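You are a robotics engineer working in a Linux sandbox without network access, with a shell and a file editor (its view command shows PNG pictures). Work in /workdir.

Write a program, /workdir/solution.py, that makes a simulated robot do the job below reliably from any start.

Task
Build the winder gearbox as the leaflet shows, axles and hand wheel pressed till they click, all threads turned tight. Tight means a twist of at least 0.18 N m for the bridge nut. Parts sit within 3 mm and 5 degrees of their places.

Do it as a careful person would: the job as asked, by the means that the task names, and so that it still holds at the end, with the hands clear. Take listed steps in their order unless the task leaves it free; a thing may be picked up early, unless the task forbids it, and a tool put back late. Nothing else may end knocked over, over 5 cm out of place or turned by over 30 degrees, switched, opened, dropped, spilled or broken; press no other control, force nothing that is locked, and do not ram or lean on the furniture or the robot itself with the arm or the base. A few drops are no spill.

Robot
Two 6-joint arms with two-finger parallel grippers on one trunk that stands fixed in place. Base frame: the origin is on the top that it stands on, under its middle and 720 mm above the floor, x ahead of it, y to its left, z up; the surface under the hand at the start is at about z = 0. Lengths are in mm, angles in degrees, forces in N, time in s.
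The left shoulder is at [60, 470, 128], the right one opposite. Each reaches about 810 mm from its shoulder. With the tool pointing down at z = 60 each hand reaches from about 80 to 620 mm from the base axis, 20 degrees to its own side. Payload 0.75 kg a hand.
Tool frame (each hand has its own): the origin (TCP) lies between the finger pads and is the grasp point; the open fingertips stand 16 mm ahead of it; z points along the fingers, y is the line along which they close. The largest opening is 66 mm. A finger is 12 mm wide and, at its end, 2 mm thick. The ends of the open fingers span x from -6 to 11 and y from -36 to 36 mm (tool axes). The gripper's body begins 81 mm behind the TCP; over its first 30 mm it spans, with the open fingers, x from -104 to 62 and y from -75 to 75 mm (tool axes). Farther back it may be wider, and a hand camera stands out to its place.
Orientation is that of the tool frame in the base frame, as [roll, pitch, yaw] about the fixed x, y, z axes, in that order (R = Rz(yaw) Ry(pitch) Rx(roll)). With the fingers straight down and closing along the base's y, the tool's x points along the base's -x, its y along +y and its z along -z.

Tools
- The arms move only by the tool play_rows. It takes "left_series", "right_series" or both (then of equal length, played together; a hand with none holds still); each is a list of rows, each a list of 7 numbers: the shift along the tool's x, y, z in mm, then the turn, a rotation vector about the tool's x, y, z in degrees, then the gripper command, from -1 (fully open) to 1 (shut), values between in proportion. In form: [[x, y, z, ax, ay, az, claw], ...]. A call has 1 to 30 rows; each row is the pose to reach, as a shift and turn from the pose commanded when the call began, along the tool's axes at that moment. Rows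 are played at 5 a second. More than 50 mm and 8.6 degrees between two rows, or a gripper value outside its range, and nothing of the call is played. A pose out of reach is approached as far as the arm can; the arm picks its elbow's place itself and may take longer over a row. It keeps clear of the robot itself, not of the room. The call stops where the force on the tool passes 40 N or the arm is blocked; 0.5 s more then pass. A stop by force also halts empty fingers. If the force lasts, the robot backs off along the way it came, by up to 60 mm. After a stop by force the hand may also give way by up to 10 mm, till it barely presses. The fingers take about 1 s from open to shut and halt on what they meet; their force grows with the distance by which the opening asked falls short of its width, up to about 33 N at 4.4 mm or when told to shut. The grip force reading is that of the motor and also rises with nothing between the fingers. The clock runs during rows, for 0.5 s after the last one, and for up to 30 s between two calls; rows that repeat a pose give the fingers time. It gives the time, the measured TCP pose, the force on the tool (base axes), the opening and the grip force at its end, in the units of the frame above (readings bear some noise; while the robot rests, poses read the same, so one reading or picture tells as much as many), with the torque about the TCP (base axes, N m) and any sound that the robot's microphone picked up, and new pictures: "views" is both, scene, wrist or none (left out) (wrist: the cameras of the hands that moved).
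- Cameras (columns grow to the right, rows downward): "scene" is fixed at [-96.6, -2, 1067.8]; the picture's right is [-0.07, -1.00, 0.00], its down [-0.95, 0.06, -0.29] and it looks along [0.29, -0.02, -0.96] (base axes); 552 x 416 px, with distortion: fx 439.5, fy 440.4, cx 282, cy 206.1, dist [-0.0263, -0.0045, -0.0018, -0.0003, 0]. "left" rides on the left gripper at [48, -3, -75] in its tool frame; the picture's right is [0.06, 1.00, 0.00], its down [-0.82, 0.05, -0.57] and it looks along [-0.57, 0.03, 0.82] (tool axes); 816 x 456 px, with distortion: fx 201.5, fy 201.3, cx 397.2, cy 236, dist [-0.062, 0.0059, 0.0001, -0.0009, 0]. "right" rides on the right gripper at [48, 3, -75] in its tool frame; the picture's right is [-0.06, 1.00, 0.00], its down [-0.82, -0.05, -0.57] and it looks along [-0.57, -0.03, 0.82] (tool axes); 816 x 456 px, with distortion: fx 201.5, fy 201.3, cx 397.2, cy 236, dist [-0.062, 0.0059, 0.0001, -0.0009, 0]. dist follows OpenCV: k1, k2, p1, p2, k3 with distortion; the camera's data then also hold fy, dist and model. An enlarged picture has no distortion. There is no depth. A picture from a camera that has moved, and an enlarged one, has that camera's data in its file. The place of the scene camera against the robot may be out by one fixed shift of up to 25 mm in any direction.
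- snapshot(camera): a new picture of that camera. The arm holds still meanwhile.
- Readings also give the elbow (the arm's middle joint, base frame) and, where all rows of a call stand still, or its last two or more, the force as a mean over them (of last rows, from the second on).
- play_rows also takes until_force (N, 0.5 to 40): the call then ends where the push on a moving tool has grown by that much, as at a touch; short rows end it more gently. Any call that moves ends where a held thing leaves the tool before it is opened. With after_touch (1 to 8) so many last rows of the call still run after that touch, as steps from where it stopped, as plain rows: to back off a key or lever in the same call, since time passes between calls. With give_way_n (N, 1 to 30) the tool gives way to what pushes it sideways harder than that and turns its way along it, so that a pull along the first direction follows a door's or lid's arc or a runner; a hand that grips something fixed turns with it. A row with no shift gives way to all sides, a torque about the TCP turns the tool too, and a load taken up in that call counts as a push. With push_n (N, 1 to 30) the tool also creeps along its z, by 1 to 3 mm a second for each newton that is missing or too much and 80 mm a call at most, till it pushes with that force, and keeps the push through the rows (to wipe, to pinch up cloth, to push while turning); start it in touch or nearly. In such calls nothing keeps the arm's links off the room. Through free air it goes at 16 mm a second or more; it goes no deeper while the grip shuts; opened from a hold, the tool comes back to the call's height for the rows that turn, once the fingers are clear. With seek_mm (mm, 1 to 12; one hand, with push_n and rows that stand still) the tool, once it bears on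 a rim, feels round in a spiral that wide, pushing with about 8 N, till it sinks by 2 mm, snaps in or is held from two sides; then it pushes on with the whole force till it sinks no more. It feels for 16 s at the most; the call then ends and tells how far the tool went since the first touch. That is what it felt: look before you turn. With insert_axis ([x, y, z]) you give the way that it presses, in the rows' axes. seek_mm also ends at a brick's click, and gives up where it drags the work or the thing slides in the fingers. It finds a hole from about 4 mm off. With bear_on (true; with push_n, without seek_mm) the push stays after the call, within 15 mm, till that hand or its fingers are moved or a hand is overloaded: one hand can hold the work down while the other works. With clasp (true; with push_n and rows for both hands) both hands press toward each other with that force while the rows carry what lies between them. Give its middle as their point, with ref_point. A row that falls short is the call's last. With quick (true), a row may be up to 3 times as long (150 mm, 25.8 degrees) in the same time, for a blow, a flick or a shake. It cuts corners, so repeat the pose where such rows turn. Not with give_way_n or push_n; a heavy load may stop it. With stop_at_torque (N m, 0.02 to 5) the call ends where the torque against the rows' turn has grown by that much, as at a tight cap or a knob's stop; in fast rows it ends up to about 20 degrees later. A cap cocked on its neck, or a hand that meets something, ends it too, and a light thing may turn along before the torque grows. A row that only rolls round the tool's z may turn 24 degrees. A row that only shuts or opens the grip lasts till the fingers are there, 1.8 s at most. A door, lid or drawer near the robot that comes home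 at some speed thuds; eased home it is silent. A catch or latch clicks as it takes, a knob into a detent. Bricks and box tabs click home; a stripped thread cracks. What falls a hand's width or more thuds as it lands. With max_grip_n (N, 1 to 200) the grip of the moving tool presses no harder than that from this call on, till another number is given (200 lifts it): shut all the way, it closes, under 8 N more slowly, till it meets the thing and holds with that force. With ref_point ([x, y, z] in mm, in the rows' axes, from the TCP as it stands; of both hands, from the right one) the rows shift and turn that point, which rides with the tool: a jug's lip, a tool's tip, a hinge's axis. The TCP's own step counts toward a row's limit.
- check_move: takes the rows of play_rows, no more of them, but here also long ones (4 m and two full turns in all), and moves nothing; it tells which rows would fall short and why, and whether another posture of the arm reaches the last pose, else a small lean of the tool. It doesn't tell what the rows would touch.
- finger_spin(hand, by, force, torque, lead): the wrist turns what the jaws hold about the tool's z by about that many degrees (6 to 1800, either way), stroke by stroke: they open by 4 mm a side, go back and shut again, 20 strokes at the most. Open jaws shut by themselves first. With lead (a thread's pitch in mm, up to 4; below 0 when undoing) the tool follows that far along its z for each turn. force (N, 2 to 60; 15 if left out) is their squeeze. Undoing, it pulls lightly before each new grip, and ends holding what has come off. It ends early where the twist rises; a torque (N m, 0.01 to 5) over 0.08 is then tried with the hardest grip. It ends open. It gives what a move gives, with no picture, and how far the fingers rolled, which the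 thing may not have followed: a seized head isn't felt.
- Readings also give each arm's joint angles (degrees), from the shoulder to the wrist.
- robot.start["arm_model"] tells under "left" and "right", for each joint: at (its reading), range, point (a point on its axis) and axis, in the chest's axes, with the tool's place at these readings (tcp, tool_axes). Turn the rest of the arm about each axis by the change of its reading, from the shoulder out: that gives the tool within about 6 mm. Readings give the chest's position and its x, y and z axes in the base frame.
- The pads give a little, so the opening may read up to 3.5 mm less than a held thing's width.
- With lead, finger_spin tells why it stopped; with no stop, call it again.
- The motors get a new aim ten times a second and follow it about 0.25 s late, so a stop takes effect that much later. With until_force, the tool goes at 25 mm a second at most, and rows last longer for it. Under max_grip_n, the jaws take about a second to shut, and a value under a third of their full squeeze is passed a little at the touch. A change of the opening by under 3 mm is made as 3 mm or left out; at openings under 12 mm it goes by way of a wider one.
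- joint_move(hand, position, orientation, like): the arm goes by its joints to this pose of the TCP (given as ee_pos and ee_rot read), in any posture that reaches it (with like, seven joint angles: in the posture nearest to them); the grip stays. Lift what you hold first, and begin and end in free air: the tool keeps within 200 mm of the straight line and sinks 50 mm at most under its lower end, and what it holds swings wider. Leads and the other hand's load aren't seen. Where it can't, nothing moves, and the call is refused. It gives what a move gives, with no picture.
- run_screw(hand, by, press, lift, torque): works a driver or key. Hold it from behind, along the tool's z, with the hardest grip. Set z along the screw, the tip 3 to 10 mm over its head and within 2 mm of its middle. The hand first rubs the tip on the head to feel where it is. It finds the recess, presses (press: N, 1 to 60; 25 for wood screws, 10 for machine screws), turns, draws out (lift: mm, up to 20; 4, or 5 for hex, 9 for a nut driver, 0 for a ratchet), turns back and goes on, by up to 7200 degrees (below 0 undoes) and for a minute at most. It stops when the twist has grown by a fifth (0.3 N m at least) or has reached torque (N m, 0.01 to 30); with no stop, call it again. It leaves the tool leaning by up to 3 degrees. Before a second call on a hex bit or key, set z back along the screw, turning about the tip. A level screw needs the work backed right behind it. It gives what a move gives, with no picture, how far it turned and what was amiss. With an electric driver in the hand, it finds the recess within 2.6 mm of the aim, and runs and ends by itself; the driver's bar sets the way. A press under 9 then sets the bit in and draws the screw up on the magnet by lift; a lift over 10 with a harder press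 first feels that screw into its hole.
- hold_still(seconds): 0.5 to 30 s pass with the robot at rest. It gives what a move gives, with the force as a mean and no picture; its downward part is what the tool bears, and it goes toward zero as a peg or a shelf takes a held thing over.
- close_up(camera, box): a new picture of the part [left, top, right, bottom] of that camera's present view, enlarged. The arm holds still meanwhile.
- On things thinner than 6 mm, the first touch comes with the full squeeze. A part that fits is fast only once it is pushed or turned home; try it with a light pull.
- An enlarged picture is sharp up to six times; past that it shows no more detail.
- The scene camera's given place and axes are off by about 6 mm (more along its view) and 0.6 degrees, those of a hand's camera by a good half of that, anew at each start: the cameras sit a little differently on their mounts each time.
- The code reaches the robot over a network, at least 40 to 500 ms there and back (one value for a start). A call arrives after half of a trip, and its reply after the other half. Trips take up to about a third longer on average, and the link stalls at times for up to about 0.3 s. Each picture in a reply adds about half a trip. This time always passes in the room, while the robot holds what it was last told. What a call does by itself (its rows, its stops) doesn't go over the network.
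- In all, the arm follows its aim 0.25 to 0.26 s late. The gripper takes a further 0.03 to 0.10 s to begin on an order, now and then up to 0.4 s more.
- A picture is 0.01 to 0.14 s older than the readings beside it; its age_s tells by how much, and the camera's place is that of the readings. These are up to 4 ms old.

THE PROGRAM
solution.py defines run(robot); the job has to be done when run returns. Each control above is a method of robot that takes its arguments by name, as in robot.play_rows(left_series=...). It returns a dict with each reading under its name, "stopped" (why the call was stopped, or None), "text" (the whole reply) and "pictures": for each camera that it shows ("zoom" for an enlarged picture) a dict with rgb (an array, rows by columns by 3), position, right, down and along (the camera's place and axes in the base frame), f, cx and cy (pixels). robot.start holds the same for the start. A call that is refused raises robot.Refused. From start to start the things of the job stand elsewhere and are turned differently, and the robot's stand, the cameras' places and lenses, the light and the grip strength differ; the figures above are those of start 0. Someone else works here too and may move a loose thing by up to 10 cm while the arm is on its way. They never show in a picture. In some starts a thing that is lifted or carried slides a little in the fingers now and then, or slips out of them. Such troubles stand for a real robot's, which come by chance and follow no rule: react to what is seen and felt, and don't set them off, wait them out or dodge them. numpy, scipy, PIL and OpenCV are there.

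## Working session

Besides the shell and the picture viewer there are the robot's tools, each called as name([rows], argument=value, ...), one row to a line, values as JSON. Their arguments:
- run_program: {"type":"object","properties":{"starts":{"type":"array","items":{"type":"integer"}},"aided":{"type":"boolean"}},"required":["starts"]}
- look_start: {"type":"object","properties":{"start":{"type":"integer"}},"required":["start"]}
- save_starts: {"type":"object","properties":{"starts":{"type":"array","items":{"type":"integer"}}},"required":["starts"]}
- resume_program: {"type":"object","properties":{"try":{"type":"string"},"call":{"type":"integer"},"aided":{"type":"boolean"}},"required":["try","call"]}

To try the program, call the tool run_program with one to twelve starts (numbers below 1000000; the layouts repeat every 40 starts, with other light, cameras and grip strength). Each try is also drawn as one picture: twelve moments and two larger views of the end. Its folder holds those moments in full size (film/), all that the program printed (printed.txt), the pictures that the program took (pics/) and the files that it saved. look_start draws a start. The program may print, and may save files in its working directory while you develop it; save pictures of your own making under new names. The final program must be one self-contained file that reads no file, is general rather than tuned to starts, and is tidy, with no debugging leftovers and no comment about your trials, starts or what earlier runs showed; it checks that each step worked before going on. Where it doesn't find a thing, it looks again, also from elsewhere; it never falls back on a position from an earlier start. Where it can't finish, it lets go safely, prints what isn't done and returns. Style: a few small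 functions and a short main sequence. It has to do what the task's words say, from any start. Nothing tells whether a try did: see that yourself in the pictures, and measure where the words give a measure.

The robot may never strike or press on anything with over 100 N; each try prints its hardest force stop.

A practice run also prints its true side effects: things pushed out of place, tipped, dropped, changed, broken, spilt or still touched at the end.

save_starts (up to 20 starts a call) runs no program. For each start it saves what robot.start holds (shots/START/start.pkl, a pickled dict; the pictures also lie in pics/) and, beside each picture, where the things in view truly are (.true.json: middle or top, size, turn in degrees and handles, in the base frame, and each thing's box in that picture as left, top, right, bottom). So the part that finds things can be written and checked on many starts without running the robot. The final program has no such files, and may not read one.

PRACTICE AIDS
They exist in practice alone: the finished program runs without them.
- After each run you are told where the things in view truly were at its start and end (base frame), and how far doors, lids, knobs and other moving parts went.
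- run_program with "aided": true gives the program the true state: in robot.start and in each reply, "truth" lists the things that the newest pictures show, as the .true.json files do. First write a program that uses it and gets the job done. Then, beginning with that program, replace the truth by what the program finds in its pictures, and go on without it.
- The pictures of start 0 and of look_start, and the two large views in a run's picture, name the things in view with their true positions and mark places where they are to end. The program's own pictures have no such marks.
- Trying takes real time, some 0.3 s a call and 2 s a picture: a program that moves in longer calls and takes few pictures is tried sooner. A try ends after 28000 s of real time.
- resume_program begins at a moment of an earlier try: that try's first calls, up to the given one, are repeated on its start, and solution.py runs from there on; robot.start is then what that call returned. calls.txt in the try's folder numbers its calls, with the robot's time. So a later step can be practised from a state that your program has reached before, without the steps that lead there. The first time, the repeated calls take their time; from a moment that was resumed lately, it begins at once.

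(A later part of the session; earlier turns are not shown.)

```bash
cd /workdir; ls; wc -l src/*; cat src/a_math.py src/b_shapes.py src/c_vision.py
```

```text
old
pics
runs
shots
solution.py
src
start0
tmp
  117 src/a_math.py
  151 src/b_shapes.py
  121 src/c_vision.py
  152 src/d_arm.py
   69 src/dev.py
   63 src/e_cal.py
  106 src/f_plan.py
  168 src/h_job.py
   25 src/x_exp.py
  972 total
from collections import namedtuple
from itertools import product

import cv2
import numpy as np
from numpy.linalg import inv, norm
from scipy.ndimage import gaussian_filter1d
from scipy.optimize import least_squares
from scipy.spatial.transform import Rotation

UP = np.array([0.0, 0.0, 1.0])

# ---------------------------------------------------------------- poses (mm, degrees)


def pose(place=(0, 0, 0), turn=(0, 0, 0)):
    """A 4 x 4 pose from a place and a rotation vector."""
    T = np.eye(4)
    T[:3, :3] = cv2.Rodrigues(np.radians(np.array(turn, float)))[0]
    T[:3, 3] = place
    return T


def shift(x, y, z):
    return pose((x, y, z))


def spin(axis, angle):
    return pose(turn=np.eye(3)[axis] * angle)


def twist(x):
    return pose(x[:3], x[3:6])


def untwist(T):
    return np.r_[T[:3, 3], Rotation.from_matrix(T[:3, :3]).as_rotvec(degrees=True)]


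def carry(T, points):
    return np.asarray(points, float) @ T[:3, :3].T + T[:3, 3]


def unit(v):
    return v / (norm(v, axis=-1, keepdims=True) + 1e-12)


def heading(v):
    return np.degrees(np.arctan2(v[1], v[0]))


def wrap(angle):
    return (angle + 180) % 360 - 180


def downward(place, yaw, lean=0):
    """Fingers down, the camera on the side `yaw`; `lean` tips the fingers away from it."""
    return pose(place, (0, 0, yaw)) @ spin(0, 180) @ spin(1, -lean)


# ---------------------------------------------------------------- arm geometry

SHOULDER = np.array([60.0, 470.0, 128.0])
UPPER_ARM, FOREARM, HAND = np.hypot(300, 60), 300.0, 199.7
CRANK = np.degrees(np.arctan2(60, 300))
STIFFNESS = np.array([0.75, 4.4, 4.0, 0.18, 0.65, 0.18])  # N m per degree
FRICTION = np.array([0.35, 0.65, 0.6, 0.2, 0.2, 0.35])  # degrees that a joint trails its aim
MOUNT = {1: twist([47.6, -2.9, -74.1, -28.07, -26.45, 83.63]),
         -1: twist([48.0, 3.05, -74.7, -26.86, -28.53, 90.21])}


def links(q, side):
    """The frames after each joint: waist, shoulder, elbow, forearm roll, wrist pitch, tool roll."""
    frames = [pose(SHOULDER * [1, side, 1], (0, 0, q[0]))]
    for step in (spin(1, q[1]), pose((60, 0, 300), (0, q[2] - 90, 0)),
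                 pose((FOREARM, 0, 0), (q[3], 0, 0)), spin(1, q[4]),
                 spin(1, 90) @ pose((0, 0, HAND), (0, 0, q[5]))):
        frames.append(frames[-1] @ step)
    return frames


def tool_at(q, side):
    return links(q, side)[-1]


def wrist_of(T, side):
    return T[:3, 3] - HAND * T[:3, 2] - SHOULDER * [1, side, 1]


def joints_for(T, side):
    wrist = wrist_of(T, side)
    span = norm(wrist)

    def corner(a, b, c):
        return np.degrees(np.arccos(np.clip((a * a + b * b - c * c) / (2 * a * b), -1, 1)))

    waist = heading(wrist)
    shoulder = heading((wrist[2], norm(wrist[:2]))) - corner(UPPER_ARM, span, FOREARM) - CRANK
    elbow = 180 - corner(UPPER_ARM, FOREARM, span) + CRANK
    rest = inv(spin(2, waist) @ spin(1, shoulder + elbow - 90)) @ T @ spin(1, -90)
    return np.r_[waist, shoulder, elbow, Rotation.from_matrix(rest[:3, :3]).as_euler("XYX", degrees=True)]


def sag(q):
    """How far each motor's aim must lead its joint to bear the arm's weight."""
    waist, *_, tool = links(q, 1)
    out, across = tool[:3, 2] @ waist[:3, :2]
    upper, fore = np.sin(np.radians(q[1] + CRANK)), np.sin(np.radians(q[1] + q[2]))
    return np.array([0, -0.45 * upper - 0.9 * fore - 0.3 * out, -0.63 * fore - 0.2 * out,
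                     0.6 * across, -0.25 * out, 0])


def yielding(q, side, force, point):
    """How far the aims must lead the joints to push with this force at this point."""
    torques = [np.cross(point - frame[:3, 3], force) @ frame[:3, axis] / 1000
               for frame, axis in zip(links(q, side), (2, 1, 1, 0, 1, 2))]
    return np.array(torques) / STIFFNESS


# ---------------------------------------------------------------- shapes

Tier = namedtuple("Tier", "foot top radius bevel teeth", defaults=(0, None))


def strokes(corners, spacing=1.0):
    """Points along a chain of corners, each with its direction, as rows of six."""
    corners = np.asarray(corners, float)
    rows = []
    for a, b in zip(corners, corners[1:]):
        count = max(1, round(norm(b - a) / spacing))
        rows += [np.r_[a + (b - a) * (i + 0.5) / count, unit(b - a)] for i in range(count)]
    return np.array(rows)


def circle(radius, z, x=0.0):
    a = np.linspace(0, 2 * np.pi, int(20 + 3 * radius), endpoint=False)
    return np.c_[x + radius * np.cos(a), radius * np.sin(a), z + 0 * a, -np.sin(a), np.cos(a), 0 * a]


def toothed(count, flank, z):
    """The rim of a toothed face; `flank` runs from a tooth's middle to the gap, as (pitches, radius)."""
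    tooth = [(-s, r) for s, r in flank[:0:-1]] + list(flank)
    rims = [[(r * np.cos(2 * np.pi * (i + s) / count), r * np.sin(2 * np.pi * (i + s) / count), z)
             for s, r in tooth] for i in range(count)]
    return np.vstack([strokes(rim, 2) for rim in rims])


class Turned:
    """A round part standing on its foot: tiers about a bore with a bevelled mouth."""

    def __init__(self, *tiers, bore=0.0, mouth=0.0):
        self.tiers, self.bore = tiers, bore + mouth
        self.height, self.radius = tiers[-1].top, max(tier.radius for tier in tiers)
        self.half = np.array([self.radius, self.radius, self.height / 2])
        self.teeth = [tier.teeth[0] for tier in tiers if tier.teeth]
        rims = [circle(self.bore, self.height)] if bore else []
        rims += [circle(bore, self.height - mouth)] if mouth else []
        for foot, top, radius, bevel, teeth in tiers:
            if teeth:
                rims.append(toothed(*teeth, top))
            else:
                rims += [circle(radius, foot), circle(radius - bevel, top)]
                rims += [circle(radius, top - bevel)] if bevel else []
        self.rims = np.vstack(rims)

    def edges(self, eye):
        found = [self.rims]
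        for tier in self.tiers:
            for side in (1, -1) if not tier.teeth else ():
                a = np.arctan2(eye[1], eye[0]) + side * np.arccos(min(1, tier.radius / norm(eye[:2])))
                x, y = tier.radius * np.cos(a), tier.radius * np.sin(a)
                found.append(strokes([(x, y, tier.foot), (x, y, tier.top - tier.bevel)], 1.5))
        return np.vstack(found)

    def gap(self, p):
        r, z = np.hypot(p[..., 0], p[..., 1]), p[..., 2]
        outside = [np.maximum(r - tier.radius, np.maximum(tier.foot - z, z - tier.top)) for tier in self.tiers]
        return np.maximum(np.min(outside, axis=0), self.bore - r if self.bore else -r - 9)


class Plate:
    """A slab with rounded corners and circles, as (x, radius), on its top."""

    def __init__(self, length, width, foot, height, corner, circles=()):
        self.half = np.array([length, width, height]) / 2
        self.height, self.teeth = height, []
        x, y = self.half[:2]
        sides = [strokes(ends, 3) for z in (foot, height) for s in (1, -1)
                 for ends in ([(corner - x, s * y, z), (x - corner, s * y, z)],
                              [(s * x, corner - y, z), (s * x, y - corner, z)])]
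        self.rims = np.vstack(sides + [circle(radius, height, at) for at, radius in circles])

    def edges(self, eye):
        return self.rims

    def gap(self, p):
        return (abs(p - UP * self.half) - self.half).max(-1)


class Fingers:
    """Both fingers in the tool frame, at some opening."""

    def __init__(self, width):
        self.width = width

    def edges(self, eye):
        return np.vstack([strokes((chain + [0, self.width / 2, 0]) * [1, s, 1])
                          for s in (1, -1) for chain in FINGER_EDGES])

    def gap(self, p):
        x, y, back = p[..., 0], abs(p[..., 1]) - self.width / 2, TIP[2] - p[..., 2]
        return np.max([-back, back - 100, 0.105 * back - y, y - np.interp(back, (0, 56, 96), (2, 26, 30)),
                       np.interp(back, (0, 70), (TIP[0] - 5, -29)) - x,
                       x - np.interp(back, (0, 54, 70), (TIP[0] + 5, 20, 30))], axis=0)


TIP = np.array([3.1, 0.0, 16.7])
FINGER_EDGES = TIP + [[(5, 2, 0), (10.5, 14.3, -28)], [(5, 0, 0), (-5, 0, 0)], [(-5, 0, 0), (-11.7, 1.85, -20)]]

PITCH, STUD_X, BED_TOP, AXLE_FOOT = 36.35, 115.0, 16.0, 6.0
WHEEL_TEETH = 24, [(0, 25.7), (0.075, 25.7), (0.225, 24), (0.3, 21.5), (0.5, 21.5)]
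PINION_TEETH = 12, [(0, 13.7), (0.06, 13.7), (0.225, 12), (0.26, 9.5), (0.5, 9.5)]
LOBES = 12, [(0, 13), (0.3, 11.9), (0.5, 11.7)]


def tube(height):
    return Turned(Tier(0, height, 6.5, 0.4), bore=3.15, mouth=0.6)


SHAPES = {
    "bed": Plate(260, 76.1, 2.6, BED_TOP, 8, [(i * PITCH, 3) for i in range(-2, 3)]
                 + [(i * PITCH, radius) for i in (-2, 2) for radius in (14.15, 16.95)]),
    "bridge": Plate(256, 30, 0, 6, 10, [(x, 3.45) for x in (-STUD_X, -PITCH, 0, PITCH, 2 * PITCH, STUD_X)] + [(-2 * PITCH, 7.45)]),
    "rack": Plate(220, 40, 0, 20, 2), "rest": Plate(170, 46, 0, 12, 2),
    "stud": Turned(Tier(0, 62, 3, 1.2)),
    "axle": Turned(Tier(0, 64, 3, 1.2)),
    "short spacer": tube(9), "medium spacer": tube(18), "long spacer": tube(27), "pillar": tube(48),
    "input gear": Turned(Tier(0, 8, 13.7, 0, PINION_TEETH), Tier(8, 59, 7, 0.4), Tier(59, 67, 5, 0.4),
                         bore=3.15, mouth=0.5),
    "double gear": Turned(Tier(0, 8, 25.7, 0, WHEEL_TEETH), Tier(8, 17, 13.7, 0, PINION_TEETH), bore=3.15),
    "output gear": Turned(Tier(0, 8, 25.7, 0, WHEEL_TEETH), Tier(8, 20, 15.3), bore=3.15),
    "nut": Turned(Tier(0, 4, 6.5), Tier(4, 15, 13, 0, LOBES), bore=3.15),
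    "hand wheel": Turned(Tier(0, 15, 21, 2)),
}


class Thing:
    """A shape at a pose; with a `base`, the pose is reckoned from that thing and rides with it."""

    def __init__(self, name, at, base=None, shape=None):
        self.name, self.at, self.base, self.shape = name, at, base, shape or SHAPES[name]

    @property
    def T(self):
        return self.at if self.base is None else self.base.T @ self.at

    def gap(self, points):
        """Roughly how far these points lie outside of it."""
        return self.shape.gap(carry(inv(self.T), points))

    @property
    def place(self):
        return self.T[:3, 3]

    def cage(self, margin):
        """The corners of a box round it."""
        x, y = self.shape.half[:2] + margin
        return carry(self.T, [(i * x, j * y, z) for i in (1, -1) for j in (1, -1) for z in (0, self.shape.height)])


# ---------------------------------------------------------------- pictures


class View:
    """A picture taken from the pose T, with the fingers that stand in it."""

    def __init__(self, picture, T, fingers):
        self.rgb = picture["rgb"].astype(np.float32) + 8
        self.f = np.array([picture["f"], picture.get("fy", picture["f"])])
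        self.centre = np.array([picture["cx"], picture["cy"]])
        self.T, self.fingers = T, fingers

    def pixels(self, points, camera=None):
        p = carry(inv(self.T if camera is None else camera), points)
        return np.clip(p[..., :2] / np.maximum(p[..., 2:], 1e-3), -9, 9) * self.f + self.centre

    def ground(self, uv, z):
        """Where the rays of these pixels are at the height z."""
        xy = (np.asarray(uv, float) - self.centre) / self.f
        ray = np.concatenate([xy, np.ones_like(xy[..., :1])], -1) @ self.T[:3, :3].T
        return self.T[:3, 3] + ray * (z - self.T[2, 3]) / np.minimum(ray[..., 2:], -1e-3)

    def sample(self, uv, image=None):
        """Colours at an array of pixels, NaN outside the picture."""
        uv = uv.astype(np.float32)
        return cv2.remap(self.rgb if image is None else image, uv[..., 0], uv[..., 1], cv2.INTER_LINEAR,
                         borderMode=cv2.BORDER_CONSTANT, borderValue=(np.nan,) * 4)

    def hides(self, points, screens):
        """Which points lie outside the picture, or behind the fingers or one of `screens`."""
        rays = points[:, None] + unit(self.T[:3, 3] - points)[:, None] * SIGHT_STEPS[:, None]
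        hidden = (abs(self.pixels(points) / self.rgb.shape[1::-1] - 0.5) > 0.495).any(1)
        for thing in screens:
            hidden |= (thing.gap(rays) < -0.05).any(1)
        return hidden | (self.fingers.gap(rays) < 0.3).any(1)

    def outline(self, things, screens=()):
        """The edges of these things that should show."""
        found = [moved(thing.T, thing.shape.edges(carry(inv(thing.T), self.T[:3, 3]))) for thing in things]
        edges = np.vstack(found)
        return edges[~self.hides(edges[:, :3], {*things, *screens})]

    def across(self, edges):
        """Each edge point's pixel, the way across the edge there, and the pixels per mm."""
        uv = self.pixels(edges[:, :3])
        along = self.pixels(edges[:, :3] + 0.1 * edges[:, 3:]) - uv
        depth = carry(inv(self.T), edges[:, :3])[:, 2:]
        return uv, unit(along[:, ::-1] * [1, -1]), self.f[0] / np.maximum(depth, 10)


SIGHT_STEPS = np.r_[0.5, 1, 2, 3, np.arange(4, 60, 2), np.arange(60, 260, 5)]


def moved(T, edges):
    return np.c_[carry(T, edges[:, :3]), edges[:, 3:] @ T[:3, :3].T]


def trace(view, edges, reach):
    """Finds each edge within `reach` mm: its pixel, and the way across it, scaled to mm and by trust."""
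    uv, normal, scale = view.across(edges)
    offsets = np.arange(-reach - 1, reach + 1, 0.1)
    line = uv[:, None] + (normal * scale)[:, None] * offsets[:, None]
    aside = (normal[:, ::-1] * [1, -1] * scale)[:, None]
    colours = np.mean([view.sample(line + aside * s) for s in (-0.25, 0, 0.25)], axis=0)
    sigma = max(1.2, 10 / np.median(scale))
    slope = np.nan_to_num(norm(gaussian_filter1d(colours, sigma, axis=1, order=1), axis=2))
    contrast = np.nan_to_num(2.5 * sigma * slope / gaussian_filter1d(colours.mean(2), sigma, axis=1))
    peak = (slope >= np.roll(slope, 1, 1)) & (slope > np.roll(slope, -1, 1)) & (abs(offsets) < reach)
    merit = peak * np.minimum(contrast, 0.3) * np.exp(-(offsets / reach) ** 2)
    rows, best = np.arange(len(uv)), np.clip(merit.argmax(1), 1, len(offsets) - 2)
    a, b, c = (slope[rows, best + i] for i in (-1, 0, 1))
    offset = offsets[best] + 0.1 * np.clip((a - c) / (2 * (a - 2 * b + c) - 1e-9), -1, 1)
    trust = (merit[rows, best] > 0) * np.clip(contrast[rows, best] / 0.15 - 0.3, 0, 1)
    return uv + normal * scale * offset[:, None], normal / scale * trust[:, None]


def fit(view, T, edges, doubt, reaches=(1.5, 1.0, 0.6, 0.4)):
    """Refines the pose T of what has these edges; `doubt` is how far each freedom may be off.

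    Returns the pose and the share of the edges that were met."""
    if len(edges) < 12:
        return T, 0.0
    edges, x = moved(inv(T), edges), np.zeros(6)
    for reach in reaches:
        uv, normal = trace(view, moved(T @ twist(x), edges), reach)

        def misfit(x):
            off = view.pixels(carry(T @ twist(x), edges[:, :3])) - uv
            return np.r_[(off * normal).sum(1), 0.05 * len(edges) ** 0.5 * x / doubt]

        x = least_squares(misfit, x, loss=lambda z: lenient(z, len(edges)), f_scale=reach / 3, max_nfev=20).x
    trust = norm(normal * view.across(moved(T @ twist(x), edges))[2], axis=1)
    return T @ twist(x), np.mean(trust * (abs(misfit(x)[:-6]) < 0.25 * trust))


def lenient(z, count):
    """A loss that forgives outliers among the first `count` residuals only."""
    loss = np.array([z, np.ones_like(z), np.zeros_like(z)])
    t = 1 + z[:count]
    loss[:, :count] = np.log(t), 1 / t, -1 / t ** 2
    return loss


def match(view, edges, moves, blur):
    """How well the picture bears out these edges, shifted by each of `moves`: up to 1."""
    if len(edges) < 12:
        return np.zeros(len(moves))
    _, normal, scale = view.across(edges)
    sigma = max(0.8, blur * np.median(scale))
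    smooth = cv2.GaussianBlur(np.log(view.rgb), (0, 0), sigma)
    uv = view.pixels(edges[:, :3] + moves[:, None])
    gx, gy = (np.nan_to_num(view.sample(uv, cv2.Sobel(smooth, -1, i, 1 - i) * sigma * 0.3)) for i in (1, 0))
    across, whole = ((gx * normal[:, :1] + gy * normal[:, 1:]) ** 2).sum(2), (gx ** 2 + gy ** 2).sum(2)
    return ((2 * across - whole) / (whole + 0.08 ** 2)).mean(1)


def grid(reach, step):
    x, y = np.meshgrid(*[np.arange(-reach, reach + step / 2, step)] * 2)
    return np.c_[x.ravel(), y.ravel(), 0 * x.ravel()]
```

```bash
cd /workdir; cat src/d_arm.py src/e_cal.py
```

```text
# ---------------------------------------------------------------- one arm


class Trouble(Exception):
    """A step went wrong."""


class Arm:
    """Moves in true poses: `fault` holds the offsets of its joints and of its hand."""

    def __init__(self, robot, side, readings):
        self.robot, self.side, self.readings = robot, side, readings
        self.name = "left" if side > 0 else "right"
        self.fault, self.mount = np.zeros(12), MOUNT[side]
        self.astray = True
        self.opening, self.command, self.lag, self.heard = 66.0, None, np.zeros(3), ""

    def call(self, control, **arguments):
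        reply = getattr(self.robot, control)(**arguments)
        self.readings.update(reply)
        self.heard += " ".join(line for line in reply["text"].split("\n") if line.startswith("heard"))
        return reply

    def reading(self, key):
        return self.readings[f"{self.name}_{key}"]

    @property
    def q(self):
        turn = Rotation.from_euler("xyz", self.reading("ee_rot"), degrees=True).as_rotvec(degrees=True)
        return joints_for(pose(self.reading("ee_pos"), turn), self.side)

    @property
    def T(self):
        return self.tool(self.q, self.fault)

    @property
    def width(self):
        return self.reading("gripper_width")

    def tool(self, q, fault):
        return tool_at(q + fault[:6], self.side) @ twist(fault[6:])

    def aim(self, T):
        q = joints_for(T @ inv(twist(self.fault[6:])), self.side) - self.fault[:6]
        return q + sag(q)

    def jump(self, q):
        """Goes to these joint aims by the robot's own planner, which also makes the command known."""
        T = tool_at(q, self.side)
        self.call("joint_move", hand=self.name, position=T[:3, 3].tolist(), like=self.reading("joint angles"),
                  orientation=Rotation.from_matrix(T[:3, :3]).as_euler("xyz", degrees=True).tolist())
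        self.command, self.astray = q, False

    def play(self, keys, **options):
        """Plays joint aims, one a row, with more rows between those that lie too far apart."""
        aims = []
        for a, b in zip([self.command, *keys], keys):
            step = untwist(inv(tool_at(a, self.side)) @ tool_at(b, self.side))
            rows = max(norm(step[:3]) / 45, norm(step[3:]) / 8) if any(a[:5] != b[:5]) else 0
            aims += list(np.linspace(a, b, int(rows) + 2)[1:])
        for first in range(0, len(aims), 30):
            origin, batch = inv(tool_at(self.command, self.side)), aims[first:first + 30]
            rows = [[*untwist(origin @ tool_at(q, self.side)).tolist(), 1 - self.opening / 33] for q in batch]
            reply = self.call("play_rows", **{self.name + "_series": rows}, views="none", **options)
            self.command = batch[-1]
            if reply["stopped"] or "out of reach" in reply["text"]:
                self.command, self.astray = self.q + (0 if reply["stopped"] else sag(self.q)), True
                raise Trouble(f"the {self.name} arm was held up")

    def travel(self, T, rest=2):
        """Goes through free air, swinging round the shoulder, the wrist the way its joints allow."""
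        if self.astray:
            self.jump(self.q + sag(self.q))
        start, end, axis = self.command, self.aim(T), SHOULDER * [1, self.side, 0]
        a, b = (tool_at(q, self.side)[:3, 3] - axis for q in (start, end))
        ends = np.array([(np.radians(heading(p)), norm(p[:2]), p[2]) for p in (a, b)])
        turn = abs(end - start)
        count = int(max(norm(np.diff(ends, axis=0) * (ends[:, 1].max(), 1, 1)) / 35, turn.max() / 5,
                        turn[[0, 3, 5]].sum() / 7)) + 1
        aims = []
        for share in np.arange(1, count + 1) / count:
            angle, radius, z = ends[0] + (ends[1] - ends[0]) * share
            step = tool_at(start + (end - start) * share, self.side)
            step[:3, 3] = axis + (min(radius * np.cos(angle), max(a[0], b[0], 220)), radius * np.sin(angle), z)
            aims.append(joints_for(step, self.side))
        self.play(aims + [end] * rest)

    def glide(self, T, step=10, rest=2, **options):
        """Goes in a straight line from where the tool is, leading each joint by its friction."""
        origin = self.T
        way = untwist(inv(origin) @ T)
        count = int(max(norm(way[:3]) / step, norm(way[3:]) / 5)) + 1
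        aims = np.array([self.aim(origin @ twist(way * i / count)) for i in range(count + 1)])
        aims = list(aims[1:] + FRICTION * np.clip((aims[1:] - aims[0]) / 0.15, -1, 1))
        self.play(aims + aims[-1:] * rest, **options)

    def lower(self, T, step=5, rest=1):
        """Glides down through free air and learns how far the fingertips trail; returns how far off they are."""
        self.glide(pose(-self.lag) @ T, step, rest)
        off = carry(self.T, TIP) - carry(T, TIP)
        self.lag = np.clip(self.lag + off * (0.5, 0.5, 0.7), (-2, -2, -5), (2, 2, 5))
        return off

    def push(self, force, point):
        """Bears down on a point harder by this force, each joint led by just what it yields."""
        lead = yielding(self.q + self.fault[:6], self.side, -UP * force, point)
        self.play([self.command + lead * share for share in (0.5, 1, 1, 1)])

    def roll(self, angle, step, **options):
        """Turns the last joint alone to this angle; returns whether nothing stopped it."""
        angles = np.linspace(self.command[5], angle, int(abs(angle - self.command[5]) / step) + 2)[1:]
        try:
            self.play([np.r_[self.command[:5], a] for a in angles], **options)
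        except Trouble:
            return False
        return True

    def grip(self, opening, **options):
        rows = 2 + int(abs(self.width - opening) / 12)
        self.opening = opening
        self.play([self.command] * rows, **options)

    def look(self, points):
        """An enlarged picture that takes in these points."""
        T = self.T @ self.mount
        p = carry(inv(T), points)
        xy = np.clip(p[:, :2] / np.maximum(p[:, 2:], 1), -2, 2)
        lens = self.robot.start["pictures"][self.name] if self.name in self.robot.start["pictures"] else LENS
        uv = xy * (1 + lens["dist"][0] * np.minimum((xy ** 2).sum(1, keepdims=True), 3)) * lens["f"]
        uv += (lens["cx"], lens["cy"])
        size = np.array([816, 456])
        half = size / 2 * np.clip(((np.ptp(uv, axis=0) + 10) / size).max(), 1 / 6, 0.8)
        middle = np.clip((uv.min(0) + uv.max(0)) / 2, half, size - half)
        box = [int(round(edge)) for edge in (*(middle - half), *(middle + half))]
        picture = self.robot.close_up(camera=self.name, box=box)["pictures"]["zoom"]
        return View(picture, T, Thing("fingers", self.T, shape=Fingers(self.width)))

    def find_fingers(self):
        """Learns how the camera sits on its mount from where it sees the fingers."""
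        edges = moved(self.T, Fingers(self.width).edges(None))
        view = self.look(carry(self.T, TIP + [(x, y, 0) for x in (-25, 25) for y in (-60, 60)]))
        moves = np.array([move + UP * z for move in grid(9, 1) for z in np.arange(-15, 16, 1.5)]) @ self.T[:3, :3].T
        best = pose(moves[match(view, edges, moves, 0.7).argmax()])
        found, share = fit(view, best @ self.T @ pose(TIP), moved(best, edges), np.repeat([5, 0.2], 3), (1.5, 1, 0.7))
        if share > 0.6:
            self.mount = pose(TIP) @ inv(found) @ self.T @ self.mount
        return share > 0.6


LENS = dict(f=201.5, cx=397.2, cy=236, dist=[-0.062])


# ---------------------------------------------------------------- calibration

Sight = namedtuple("Sight", "arm q view points uv normal")


def adjust(arms, bed, sights):
    """Fits both arms' faults and the bed's place to what was seen of the bed."""
    doubt = np.tile([1.8] * 6 + [0.4] * 3 + [0.25] * 3, 2)

    def misfit(x):
        B, off = pose((*x[24:26], 0), (0, 0, x[26])), []
        for s in sights:
            camera = s.arm.tool(s.q, x[:12] if s.arm is arms[0] else x[12:24]) @ s.arm.mount
            off.append(((s.view.pixels(carry(B, s.points), camera) - s.uv) * s.normal).sum(1))
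        return np.r_[np.concatenate(off), 0.6 * x[:24] / doubt]

    count = sum(len(s.uv) for s in sights)
    x = np.r_[arms[0].fault, arms[1].fault, bed.T[:2, 3], heading(bed.T[:3, 0])]
    x = least_squares(misfit, x, loss=lambda z: lenient(z, count), f_scale=max(0.3, 40 / count), max_nfev=25).x
    arms[0].fault, arms[1].fault, bed.at = x[:12], x[12:24], pose((*x[24:26], 0), (0, 0, x[26]))
    for s in sights:
        s.view.fingers.at = s.arm.tool(s.q, s.arm.fault)
        s.view.T = s.view.fingers.at @ s.arm.mount


def find_ring(view, near, channel, reach):
    """The middle of the bed's teal (channel 1) or blue (channel 2) ring, and how sure that is."""
    cells = near + grid(reach + 24, 1).reshape(2 * reach + 49, -1, 3)
    colours = np.log(view.sample(view.pixels(cells)))
    tint = np.nan_to_num(colours[..., channel] - colours[..., 0])
    r = norm(grid(24, 1), axis=1).reshape(49, 49)
    band, rest = np.exp(-(r - 15.5) ** 2 / 4), np.exp(-(r - 11) ** 2 / 4) + np.exp(-(r - 20) ** 2 / 4)
    score = cv2.matchTemplate(tint, (band / band.sum() - rest / rest.sum()).astype(np.float32), cv2.TM_CCOEFF_NORMED)
    return cells[24:-24, 24:-24].reshape(-1, 3)[score.argmax()], score.max()


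def calibrate(arms, bed, studs):
    rings = np.array([(-2 * PITCH, 0, BED_TOP), (2 * PITCH, 0, BED_TOP)])
    corners = [(x, y, BED_TOP) for x in (-160, 160) for y in (-55, 55)]
    sights = []
    for arm in arms:
        for back, height, roll, lean in ((70, 200, 0, 0), (40, 150, 70, 0), (40, 150, -70, 0), (160, 130, 0, 25),
                                         (0, 210, 140 * arm.side, 0)):
            away = (bed.T[:3, 3] - SHOULDER * [1, arm.side, 0]) * [1, 1, 0]
            place = bed.T[:3, 3] - unit(away) * max(back, norm(away) - 500) + UP * height
            place[0] = min(place[0], 330)
            arm.travel(downward(place, heading(away) + 180 + roll, lean), rest=4)
            view = arm.look(carry(bed.T, corners))
            found = [find_ring(view, carry(bed.T, rings[i]), 1 + i, 55) for i in (0, 1)]
            if min(score for _, score in found) > 0.45:
                uv = view.pixels([place for place, _ in found])
                scale = norm(found[0][0] - view.T[:3, 3]) / view.f[0]
                sights.append(Sight(arm, arm.q, view, rings.repeat(2, 0), uv.repeat(2, 0), np.tile(np.eye(2), (2, 1)) * scale))
                adjust(arms, bed, sights)
        arm.travel(downward((280, 400 * arm.side, 220), 180), rest=0)
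    for reach in (2.5, 1.5, 1.0, 0.7):
        for i, s in enumerate(sights):
            edges = s.view.outline([bed], studs)
            sights[i] = Sight(*s[:3], carry(inv(bed.T), edges[:, :3]), *trace(s.view, edges, reach))
        adjust(arms, bed, sights)
    return sights
```

```bash
cd /workdir; cat src/f_plan.py src/h_job.py
```

```text
# ---------------------------------------------------------------- room for the hand

Grip = namedtuple("Grip", "height width")
GRIPS = {"axle": Grip(27, 6), "short spacer": Grip(4, 13), "medium spacer": Grip(10, 13),
         "long spacer": Grip(18, 13), "pillar": Grip(36, 13), "input gear": Grip(52, 14),
         "double gear": Grip(11.5, 27), "output gear": Grip(13, 30.6), "bridge": Grip(1, 30),
         "nut": Grip(6.5, 26), "hand wheel": Grip(7, 42)}
CLEAR = 95.0  # whatever is carried this high passes over everything
HAND_BOXES = np.array([[(-35, -75, -111), (30, 75, -81)], [(-120, -25, -140), (-60, 25, -88)],
                       [(30, -25, -110), (62, 25, -68)], [(-45, -40, -240), (45, 40, -111)]], float)
HAND_CORNERS = np.array([np.where((i & 1, i & 2, i & 4), *box) for box in HAND_BOXES for i in range(8)])
TRUNK = np.vstack([circle(45, z) for z in (20, 60)] + [circle(22, z, -z / 4) for z in range(80, 400, 20)]
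                  + [circle(radius, z) + np.r_[SHOULDER * [1, side, 0], 0, 0, 0] for side in (1, -1)
                     for radius, z in ((110, 10), (110, 50), (110, 88), (85, 88), (55, 130), (55, 180))])[:, :3]


def hand_at(point, yaw, lean=0):
    """The tool's pose with the fingertips at this point."""
    return downward(point, yaw, lean) @ pose(-TIP)


def strain(T, side):
    """How awkward this pose is for an arm; infinite out of reach."""
    span = norm(wrist_of(T, side))
    if span > 592:
        return np.inf
    q = joints_for(T, side)
    if abs(q[5]) > 160 or abs(q[0]) > 150 or not 15 < q[4] < 122:
        return np.inf
    return (q[5] / 110) ** 2 + (max(0, span - 555) / 25) ** 2


def clearance(T, opening, points, backdrop):
    """How near the hand comes to these points and to the leaning backdrop on its way down to T."""
    p = carry(inv(T), points - UP * np.arange(0, 60, 12)[:, None, None])
    boxes = [np.maximum(low - p, p - high).max(-1).min() for low, high in HAND_BOXES]
    corners = carry(T, HAND_CORNERS)
    return min(Fingers(opening).gap(p).min(), *boxes, (backdrop + 0.7 * corners[:, 2] - corners[:, 0]).min())


def stance(bench, arm, foot, grip, lean, yaws, part):
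    """The cost and yaw of the best way for this arm to take this grip on what stands at `foot`."""
    if norm(foot - SHOULDER * [1, arm.side, 0]) > 570 + 4 * abs(lean):
        return np.inf, 0
    points = np.vstack([TRUNK] + [carry(thing.T, thing.shape.rims[::3, :3]) for thing in bench.others(part)
                                  if norm((thing.place - foot)[:2]) > 5 and not isinstance(thing.shape, Plate)])
    points = np.vstack([points[norm((points - foot)[:, :2], axis=1) < 260], -999 * UP])
    options = [(np.inf, 0)]
    for yaw in yaws:
        low, high = (hand_at((*foot[:2], z + grip.height), yaw, lean) for z in (foot[2], CLEAR))
        cost = max(strain(low, arm.side), strain(high, arm.side))
        if cost < min(options)[0]:
            room = clearance(low, grip.width + 12, points, bench.backdrop)
            options.append((cost + max(0, 14 - room) ** 2 / 20 + 30 * (room < 0), yaw))
    return min(options)


ALL_ROUND = range(0, 360, 15)
Move = namedtuple("Move", "cost arm lean pick_yaw place_yaw goal")


def best_move(bench, part, start, goal, leans):
    """The handiest way for one arm to bring a part from one pose to another."""
    best, ways = Move(np.inf, *[None] * 5), [(ALL_ROUND, ALL_ROUND)]
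    if part.name == "bridge":
        ways = [[[heading(T[:3, 0]) + flip] for T in (start, goal)] for flip in (0, 180)]
    for lean, arm, yaws in product(leans, bench.arms, ways):
        cost, chosen = abs(lean) / 6, []
        for T, choice in zip((start, goal), yaws):
            if cost < best.cost:
                extra, yaw = stance(bench, arm, T[:3, 3], GRIPS[part.name], lean, choice, part)
                cost, chosen = cost + extra, chosen + [yaw]
        if cost < best.cost:
            best = Move(cost, arm, lean, *chosen, goal)
    return best


LEANS = 0, 8, -8, 16, -16, 24, -24


def stops(bench, part):
    """Where a part may be set down on its way: an axle in a free hole, anything else on the bare table."""
    if part.name == "axle":
        holes = [bench.bed.T @ shift(i * PITCH, 0, AXLE_FOOT) for i in range(-2, 3)]
        return [T for T in holes if all(norm(T[:3, 3] - thing.place) > 5 for thing in bench.things)]
    spots = np.array(list(product(range(130, 320, 45), range(-300, 301, 50), [2])), float)
    room = np.min([thing.gap(spots + UP * thing.place[2]) for thing in bench.others(part)], axis=0)
    return [shift(x, y, 0) for x, y, _ in spots[room > part.shape.half[0] + 25]]


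def next_move(bench, part, goal, straight):
    """The move to the goal, or to a stop on the way there if two moves are handier than one."""
    last_leans = [0] if part.name == "nut" else LEANS
    best = best_move(bench, part, part.T, goal, last_leans)
    least = best.cost - 3
    for stop in stops(bench, part) if least > 0 and not (straight and least < np.inf) else ():
        second = best_move(bench, part, stop, goal, last_leans[:2])
        if second.cost < least and norm((stop - goal)[:3, 3]) > 5:
            first = best_move(bench, part, part.T, stop, LEANS)
            if first.cost + second.cost < least:
                best, least = first, first.cost + second.cost
    if best.cost == np.inf:
        raise Trouble(f"the {part.name} is out of reach")
    return best


# ---------------------------------------------------------------- handling


def locate(bench, arm, part, reach):
    """Looks for a part within `reach` of where it should stand; returns whether it is there."""
    view, screens, moves = arm.look(part.cage(reach + 3)), bench.others(part), grid(reach, 0.8)
    teeth, options = part.shape.teeth, []
    for phase in np.arange(0, 360 / min(teeth), 90 / max(teeth)) if teeth else [0]:
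        guess = Thing(part.name, part.T @ spin(2, phase))
        scores = match(view, view.outline([guess], screens), moves, 0.5)
        options.append((scores.max(), pose(moves[scores.argmax()]) @ guess.T))
    guess = Thing(part.name, max(options, key=lambda option: option[0])[1])
    T, share = fit(view, guess.T, view.outline([guess], screens), np.array([3, 3, 1, 0.3, 0.3, 3]), (1, 0.6, 0.4))
    if share > 0.3:
        part.base, part.at = None, pose(T[:3, 3], (0, 0, heading(T[:3, 0])))
    return share > 0.3


def see_bed(bench, view):
    """Finds the bed afresh in this picture."""
    bed = bench.bed
    edges = view.outline([t for t in bench.things if t is bed or t.base is bed and t.name in ("stud", "axle")], bench.things)
    T, share = fit(view, bed.T, edges, np.array([2, 2, 0.5, 0.1, 0.1, 0.5]), (2.5, 1.5, 1, 0.6, 0.4))
    if share < 0.3:
        raise Trouble("the bed is not where it was")
    bed.at = T


def see_held(view, arm, part):
    """Checks how the part sits in the fingers."""
    edges, options = view.outline([part]), []
    moves = np.array([(x, 0, z) for x in np.arange(-4, 4.1, 0.5) for z in np.arange(-6, 6.1, 1)]) @ arm.T[:3, :3].T
    slid = pose(moves[match(view, edges, moves, 0.4).argmax()])
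    for start, doubt, favour in ((np.eye(4), (0.5, 0.5, 0.3, 0.3, 0.3, 3), 0.15), (slid, (1.5,) * 5 + (3,), 0)):
        T, share = fit(view, start @ part.T, moved(start, edges), np.array(doubt), (1, 0.6, 0.4))
        options.append((match(view, view.outline([Thing(part.name, T)]), np.zeros((1, 3)), 0.3)[0] + favour, T))
    P('held', [o[0] for o in options], [carry(inv(part.at) @ inv(arm.T) @ o[1], (0,0,0)) @ part.at[:3,:3].T for o in options])
    part.at = inv(arm.T) @ max(options, key=lambda option: option[0])[1]


def pick(bench, move, part):
    arm, grip = move.arm, GRIPS[part.name]

    def hand(height):
        yaw = move.pick_yaw
        if part.name == "bridge":
            yaw += wrap(2 * (heading(part.T[:3, 0]) - yaw)) / 2
        return hand_at(part.place + UP * height, yaw, move.lean) @ shift(TIP[0] * (part.name == "nut"), 0, 0)

    bench.make_way(arm)
    arm.opening = grip.width + 12
    arm.travel(hand(CLEAR + 5 - part.place[2]), rest=4)
    if not locate(bench, arm, part, 12):
        raise Trouble(f"the {part.name} is not where it was")
    arm.lower(hand(part.shape.height + 8), step=20, rest=4)
    if not locate(bench, arm, part, 3):
        raise Trouble(f"the {part.name} is not where it was")
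    arm.lower(hand(grip.height), step=8, rest=2)
    held = inv(arm.T) @ part.T
    arm.grip(0)
    held[1, 3] -= carry(held, UP * grip.height)[1]
    part.base, part.at = arm, held
    P('gripped', arm.width, carry(inv(held), TIP))
    if abs(arm.width - grip.width + 1.7) > 2.5:
        raise Trouble(f"the fingers missed the {part.name}")
    arm.glide(pose(UP * 20) @ arm.T, rest=0)
    arm.glide(pose(UP * (CLEAR - part.place[2])) @ arm.T, step=30, rest=0)


def thread(bench, arm, part, seat, entry):
    """Starts the held part on its way to its seat on the bed; at the height `entry` it meets its pin or hole."""
    def hand(z, aside=(0, 0)):
        return bench.bed.T @ shift(*aside, z - seat[2, 3]) @ seat @ inv(part.at)

    def height():
        return carry(inv(bench.bed.T), part.place)[2]

    arm.travel(hand(max(CLEAR, entry + 34)), rest=0)
    arm.glide(hand(entry + 18), step=20, rest=4)
    if part.name == "input gear":
        arm.grip(0, max_grip_n=3)
    view = arm.look(np.vstack([part.cage(6), carry(bench.bed.T, grid(42, 84) + (seat[0, 3], 0, BED_TOP))]))
    see_held(view, arm, part)
    see_bed(bench, view)
    for aside in FEELERS:
        for tries_left in (2, 1, 0):
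            off = arm.lower(hand(entry + 5, aside), rest=2); P('off', off)
            if norm(off[:2]) < 0.8 and abs(off[2]) < 3 or not tries_left:
                break
            arm.glide(hand(entry + 18, aside), rest=1)
        tip('hover', bench, arm, part, seat)
        arm.glide(pose(-arm.lag) @ hand(entry - 7, aside), step=4); tip('enter', bench, arm, part, seat)
        if height() < entry - 3.5:
            break
        arm.glide(hand(entry + 18, aside), rest=1)
    else:
        raise Trouble(f"the {part.name} does not go on")
    return hand, height


FEELERS = [(0, 0)] + [(1.7 * np.cos(a), 1.7 * np.sin(a)) for a in np.radians([0, 180, 60, 240, 120, 300])]


def press(bench, part, forces):
    """Presses on a part's top with the shut fingertips till it clicks."""
    top = carry(part.T, UP * part.shape.height)
    _, yaw, arm = min(((*stance(bench, arm, top, Grip(0, 0), 0, ALL_ROUND, part), arm) for arm in bench.arms), key=lambda o: o[0])
    bench.make_way(arm)
    arm.opening = 0
    arm.travel(hand_at(top + UP * 35, yaw), rest=4)
    see_bed(bench, arm.look(carry(bench.bed.T, grid(42, 84) + (part.at[0, 3], 0, 40))))
    top, arm.heard = carry(part.T, UP * part.shape.height), ""
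    arm.lower(hand_at(top + UP * 20, yaw))
    arm.lower(hand_at(top + UP * 5, yaw), rest=2)
    arm.glide(pose(-arm.lag) @ hand_at(top - UP * 2, yaw), step=3); P('touch', carry(arm.T, TIP) - top, arm.reading('ft_force'))
    for force in forces:
        if "snap" not in arm.heard:
            arm.push(force, carry(arm.T, TIP)); P('press', force, carry(arm.T, TIP) - top, arm.reading('ft_force'))
    arm.glide(pose(UP * 35) @ arm.T, rest=0)
    return "snap" in arm.heard


def tighten(arm):
    """Runs the held nut down its stud, stroke by stroke, and turns it tight; returns how far it went round."""
    start, turned, drag = arm.T, 0, []
    for _ in range(12):
        arm.play([np.r_[arm.aim(pose(-UP * (2 + min(turned / 360, 4.5))) @ start)[:5], arm.command[5]]])
        first = arm.q[5]
        if arm.roll(150, 10.1, stop_at_torque=0.15):
            drag.append(arm.reading("moment")[2])
        else:
            for _ in range(15):
                arm.roll(arm.command[5] + 1, 2); P('tight', arm.q[5], arm.reading('moment')[2])
                if arm.reading("moment")[2] > np.median(drag or [0.15]) + TIGHT:
                    return turned + arm.q[5] - first
        turned += arm.q[5] - first; P('turned', turned, carry(inv(start), arm.T[:3, 3]), arm.reading('ft_force'), arm.reading('moment')[2])
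        arm.grip(38)
        arm.roll(-150, 22)
        arm.grip(0)
    raise Trouble("a nut does not come tight")


TIGHT = 0.27  # N m, with a margin for the reading's noise


def let_go(arm, part, base, at):
    arm.glide(arm.T, rest=0)
    arm.grip(arm.width + 12, max_grip_n=200)
    part.base, part.at = base, at
    arm.glide(pose(UP * max(25, CLEAR + 15 - carry(arm.T, TIP)[2])) @ arm.T, step=15, rest=3)


class Bench:
    def __init__(self, arms, bed):
        self.arms, self.bed, self.backdrop = arms, bed, 395
        self.things = [bed] + [Thing("stud", shift(side * STUD_X, 0, BED_TOP), bed) for side in (-1, 1)]

    def others(self, part):
        return [thing for thing in self.things if thing is not part]

    def make_way(self, arm):
        """Parks the other arm."""
        for other in self.arms:
            parking = downward((250, 470 * other.side, 230), 180)
            if other is not arm and norm((other.T - parking)[:3, 3]) > 40:
                other.travel(parking, rest=0)
```

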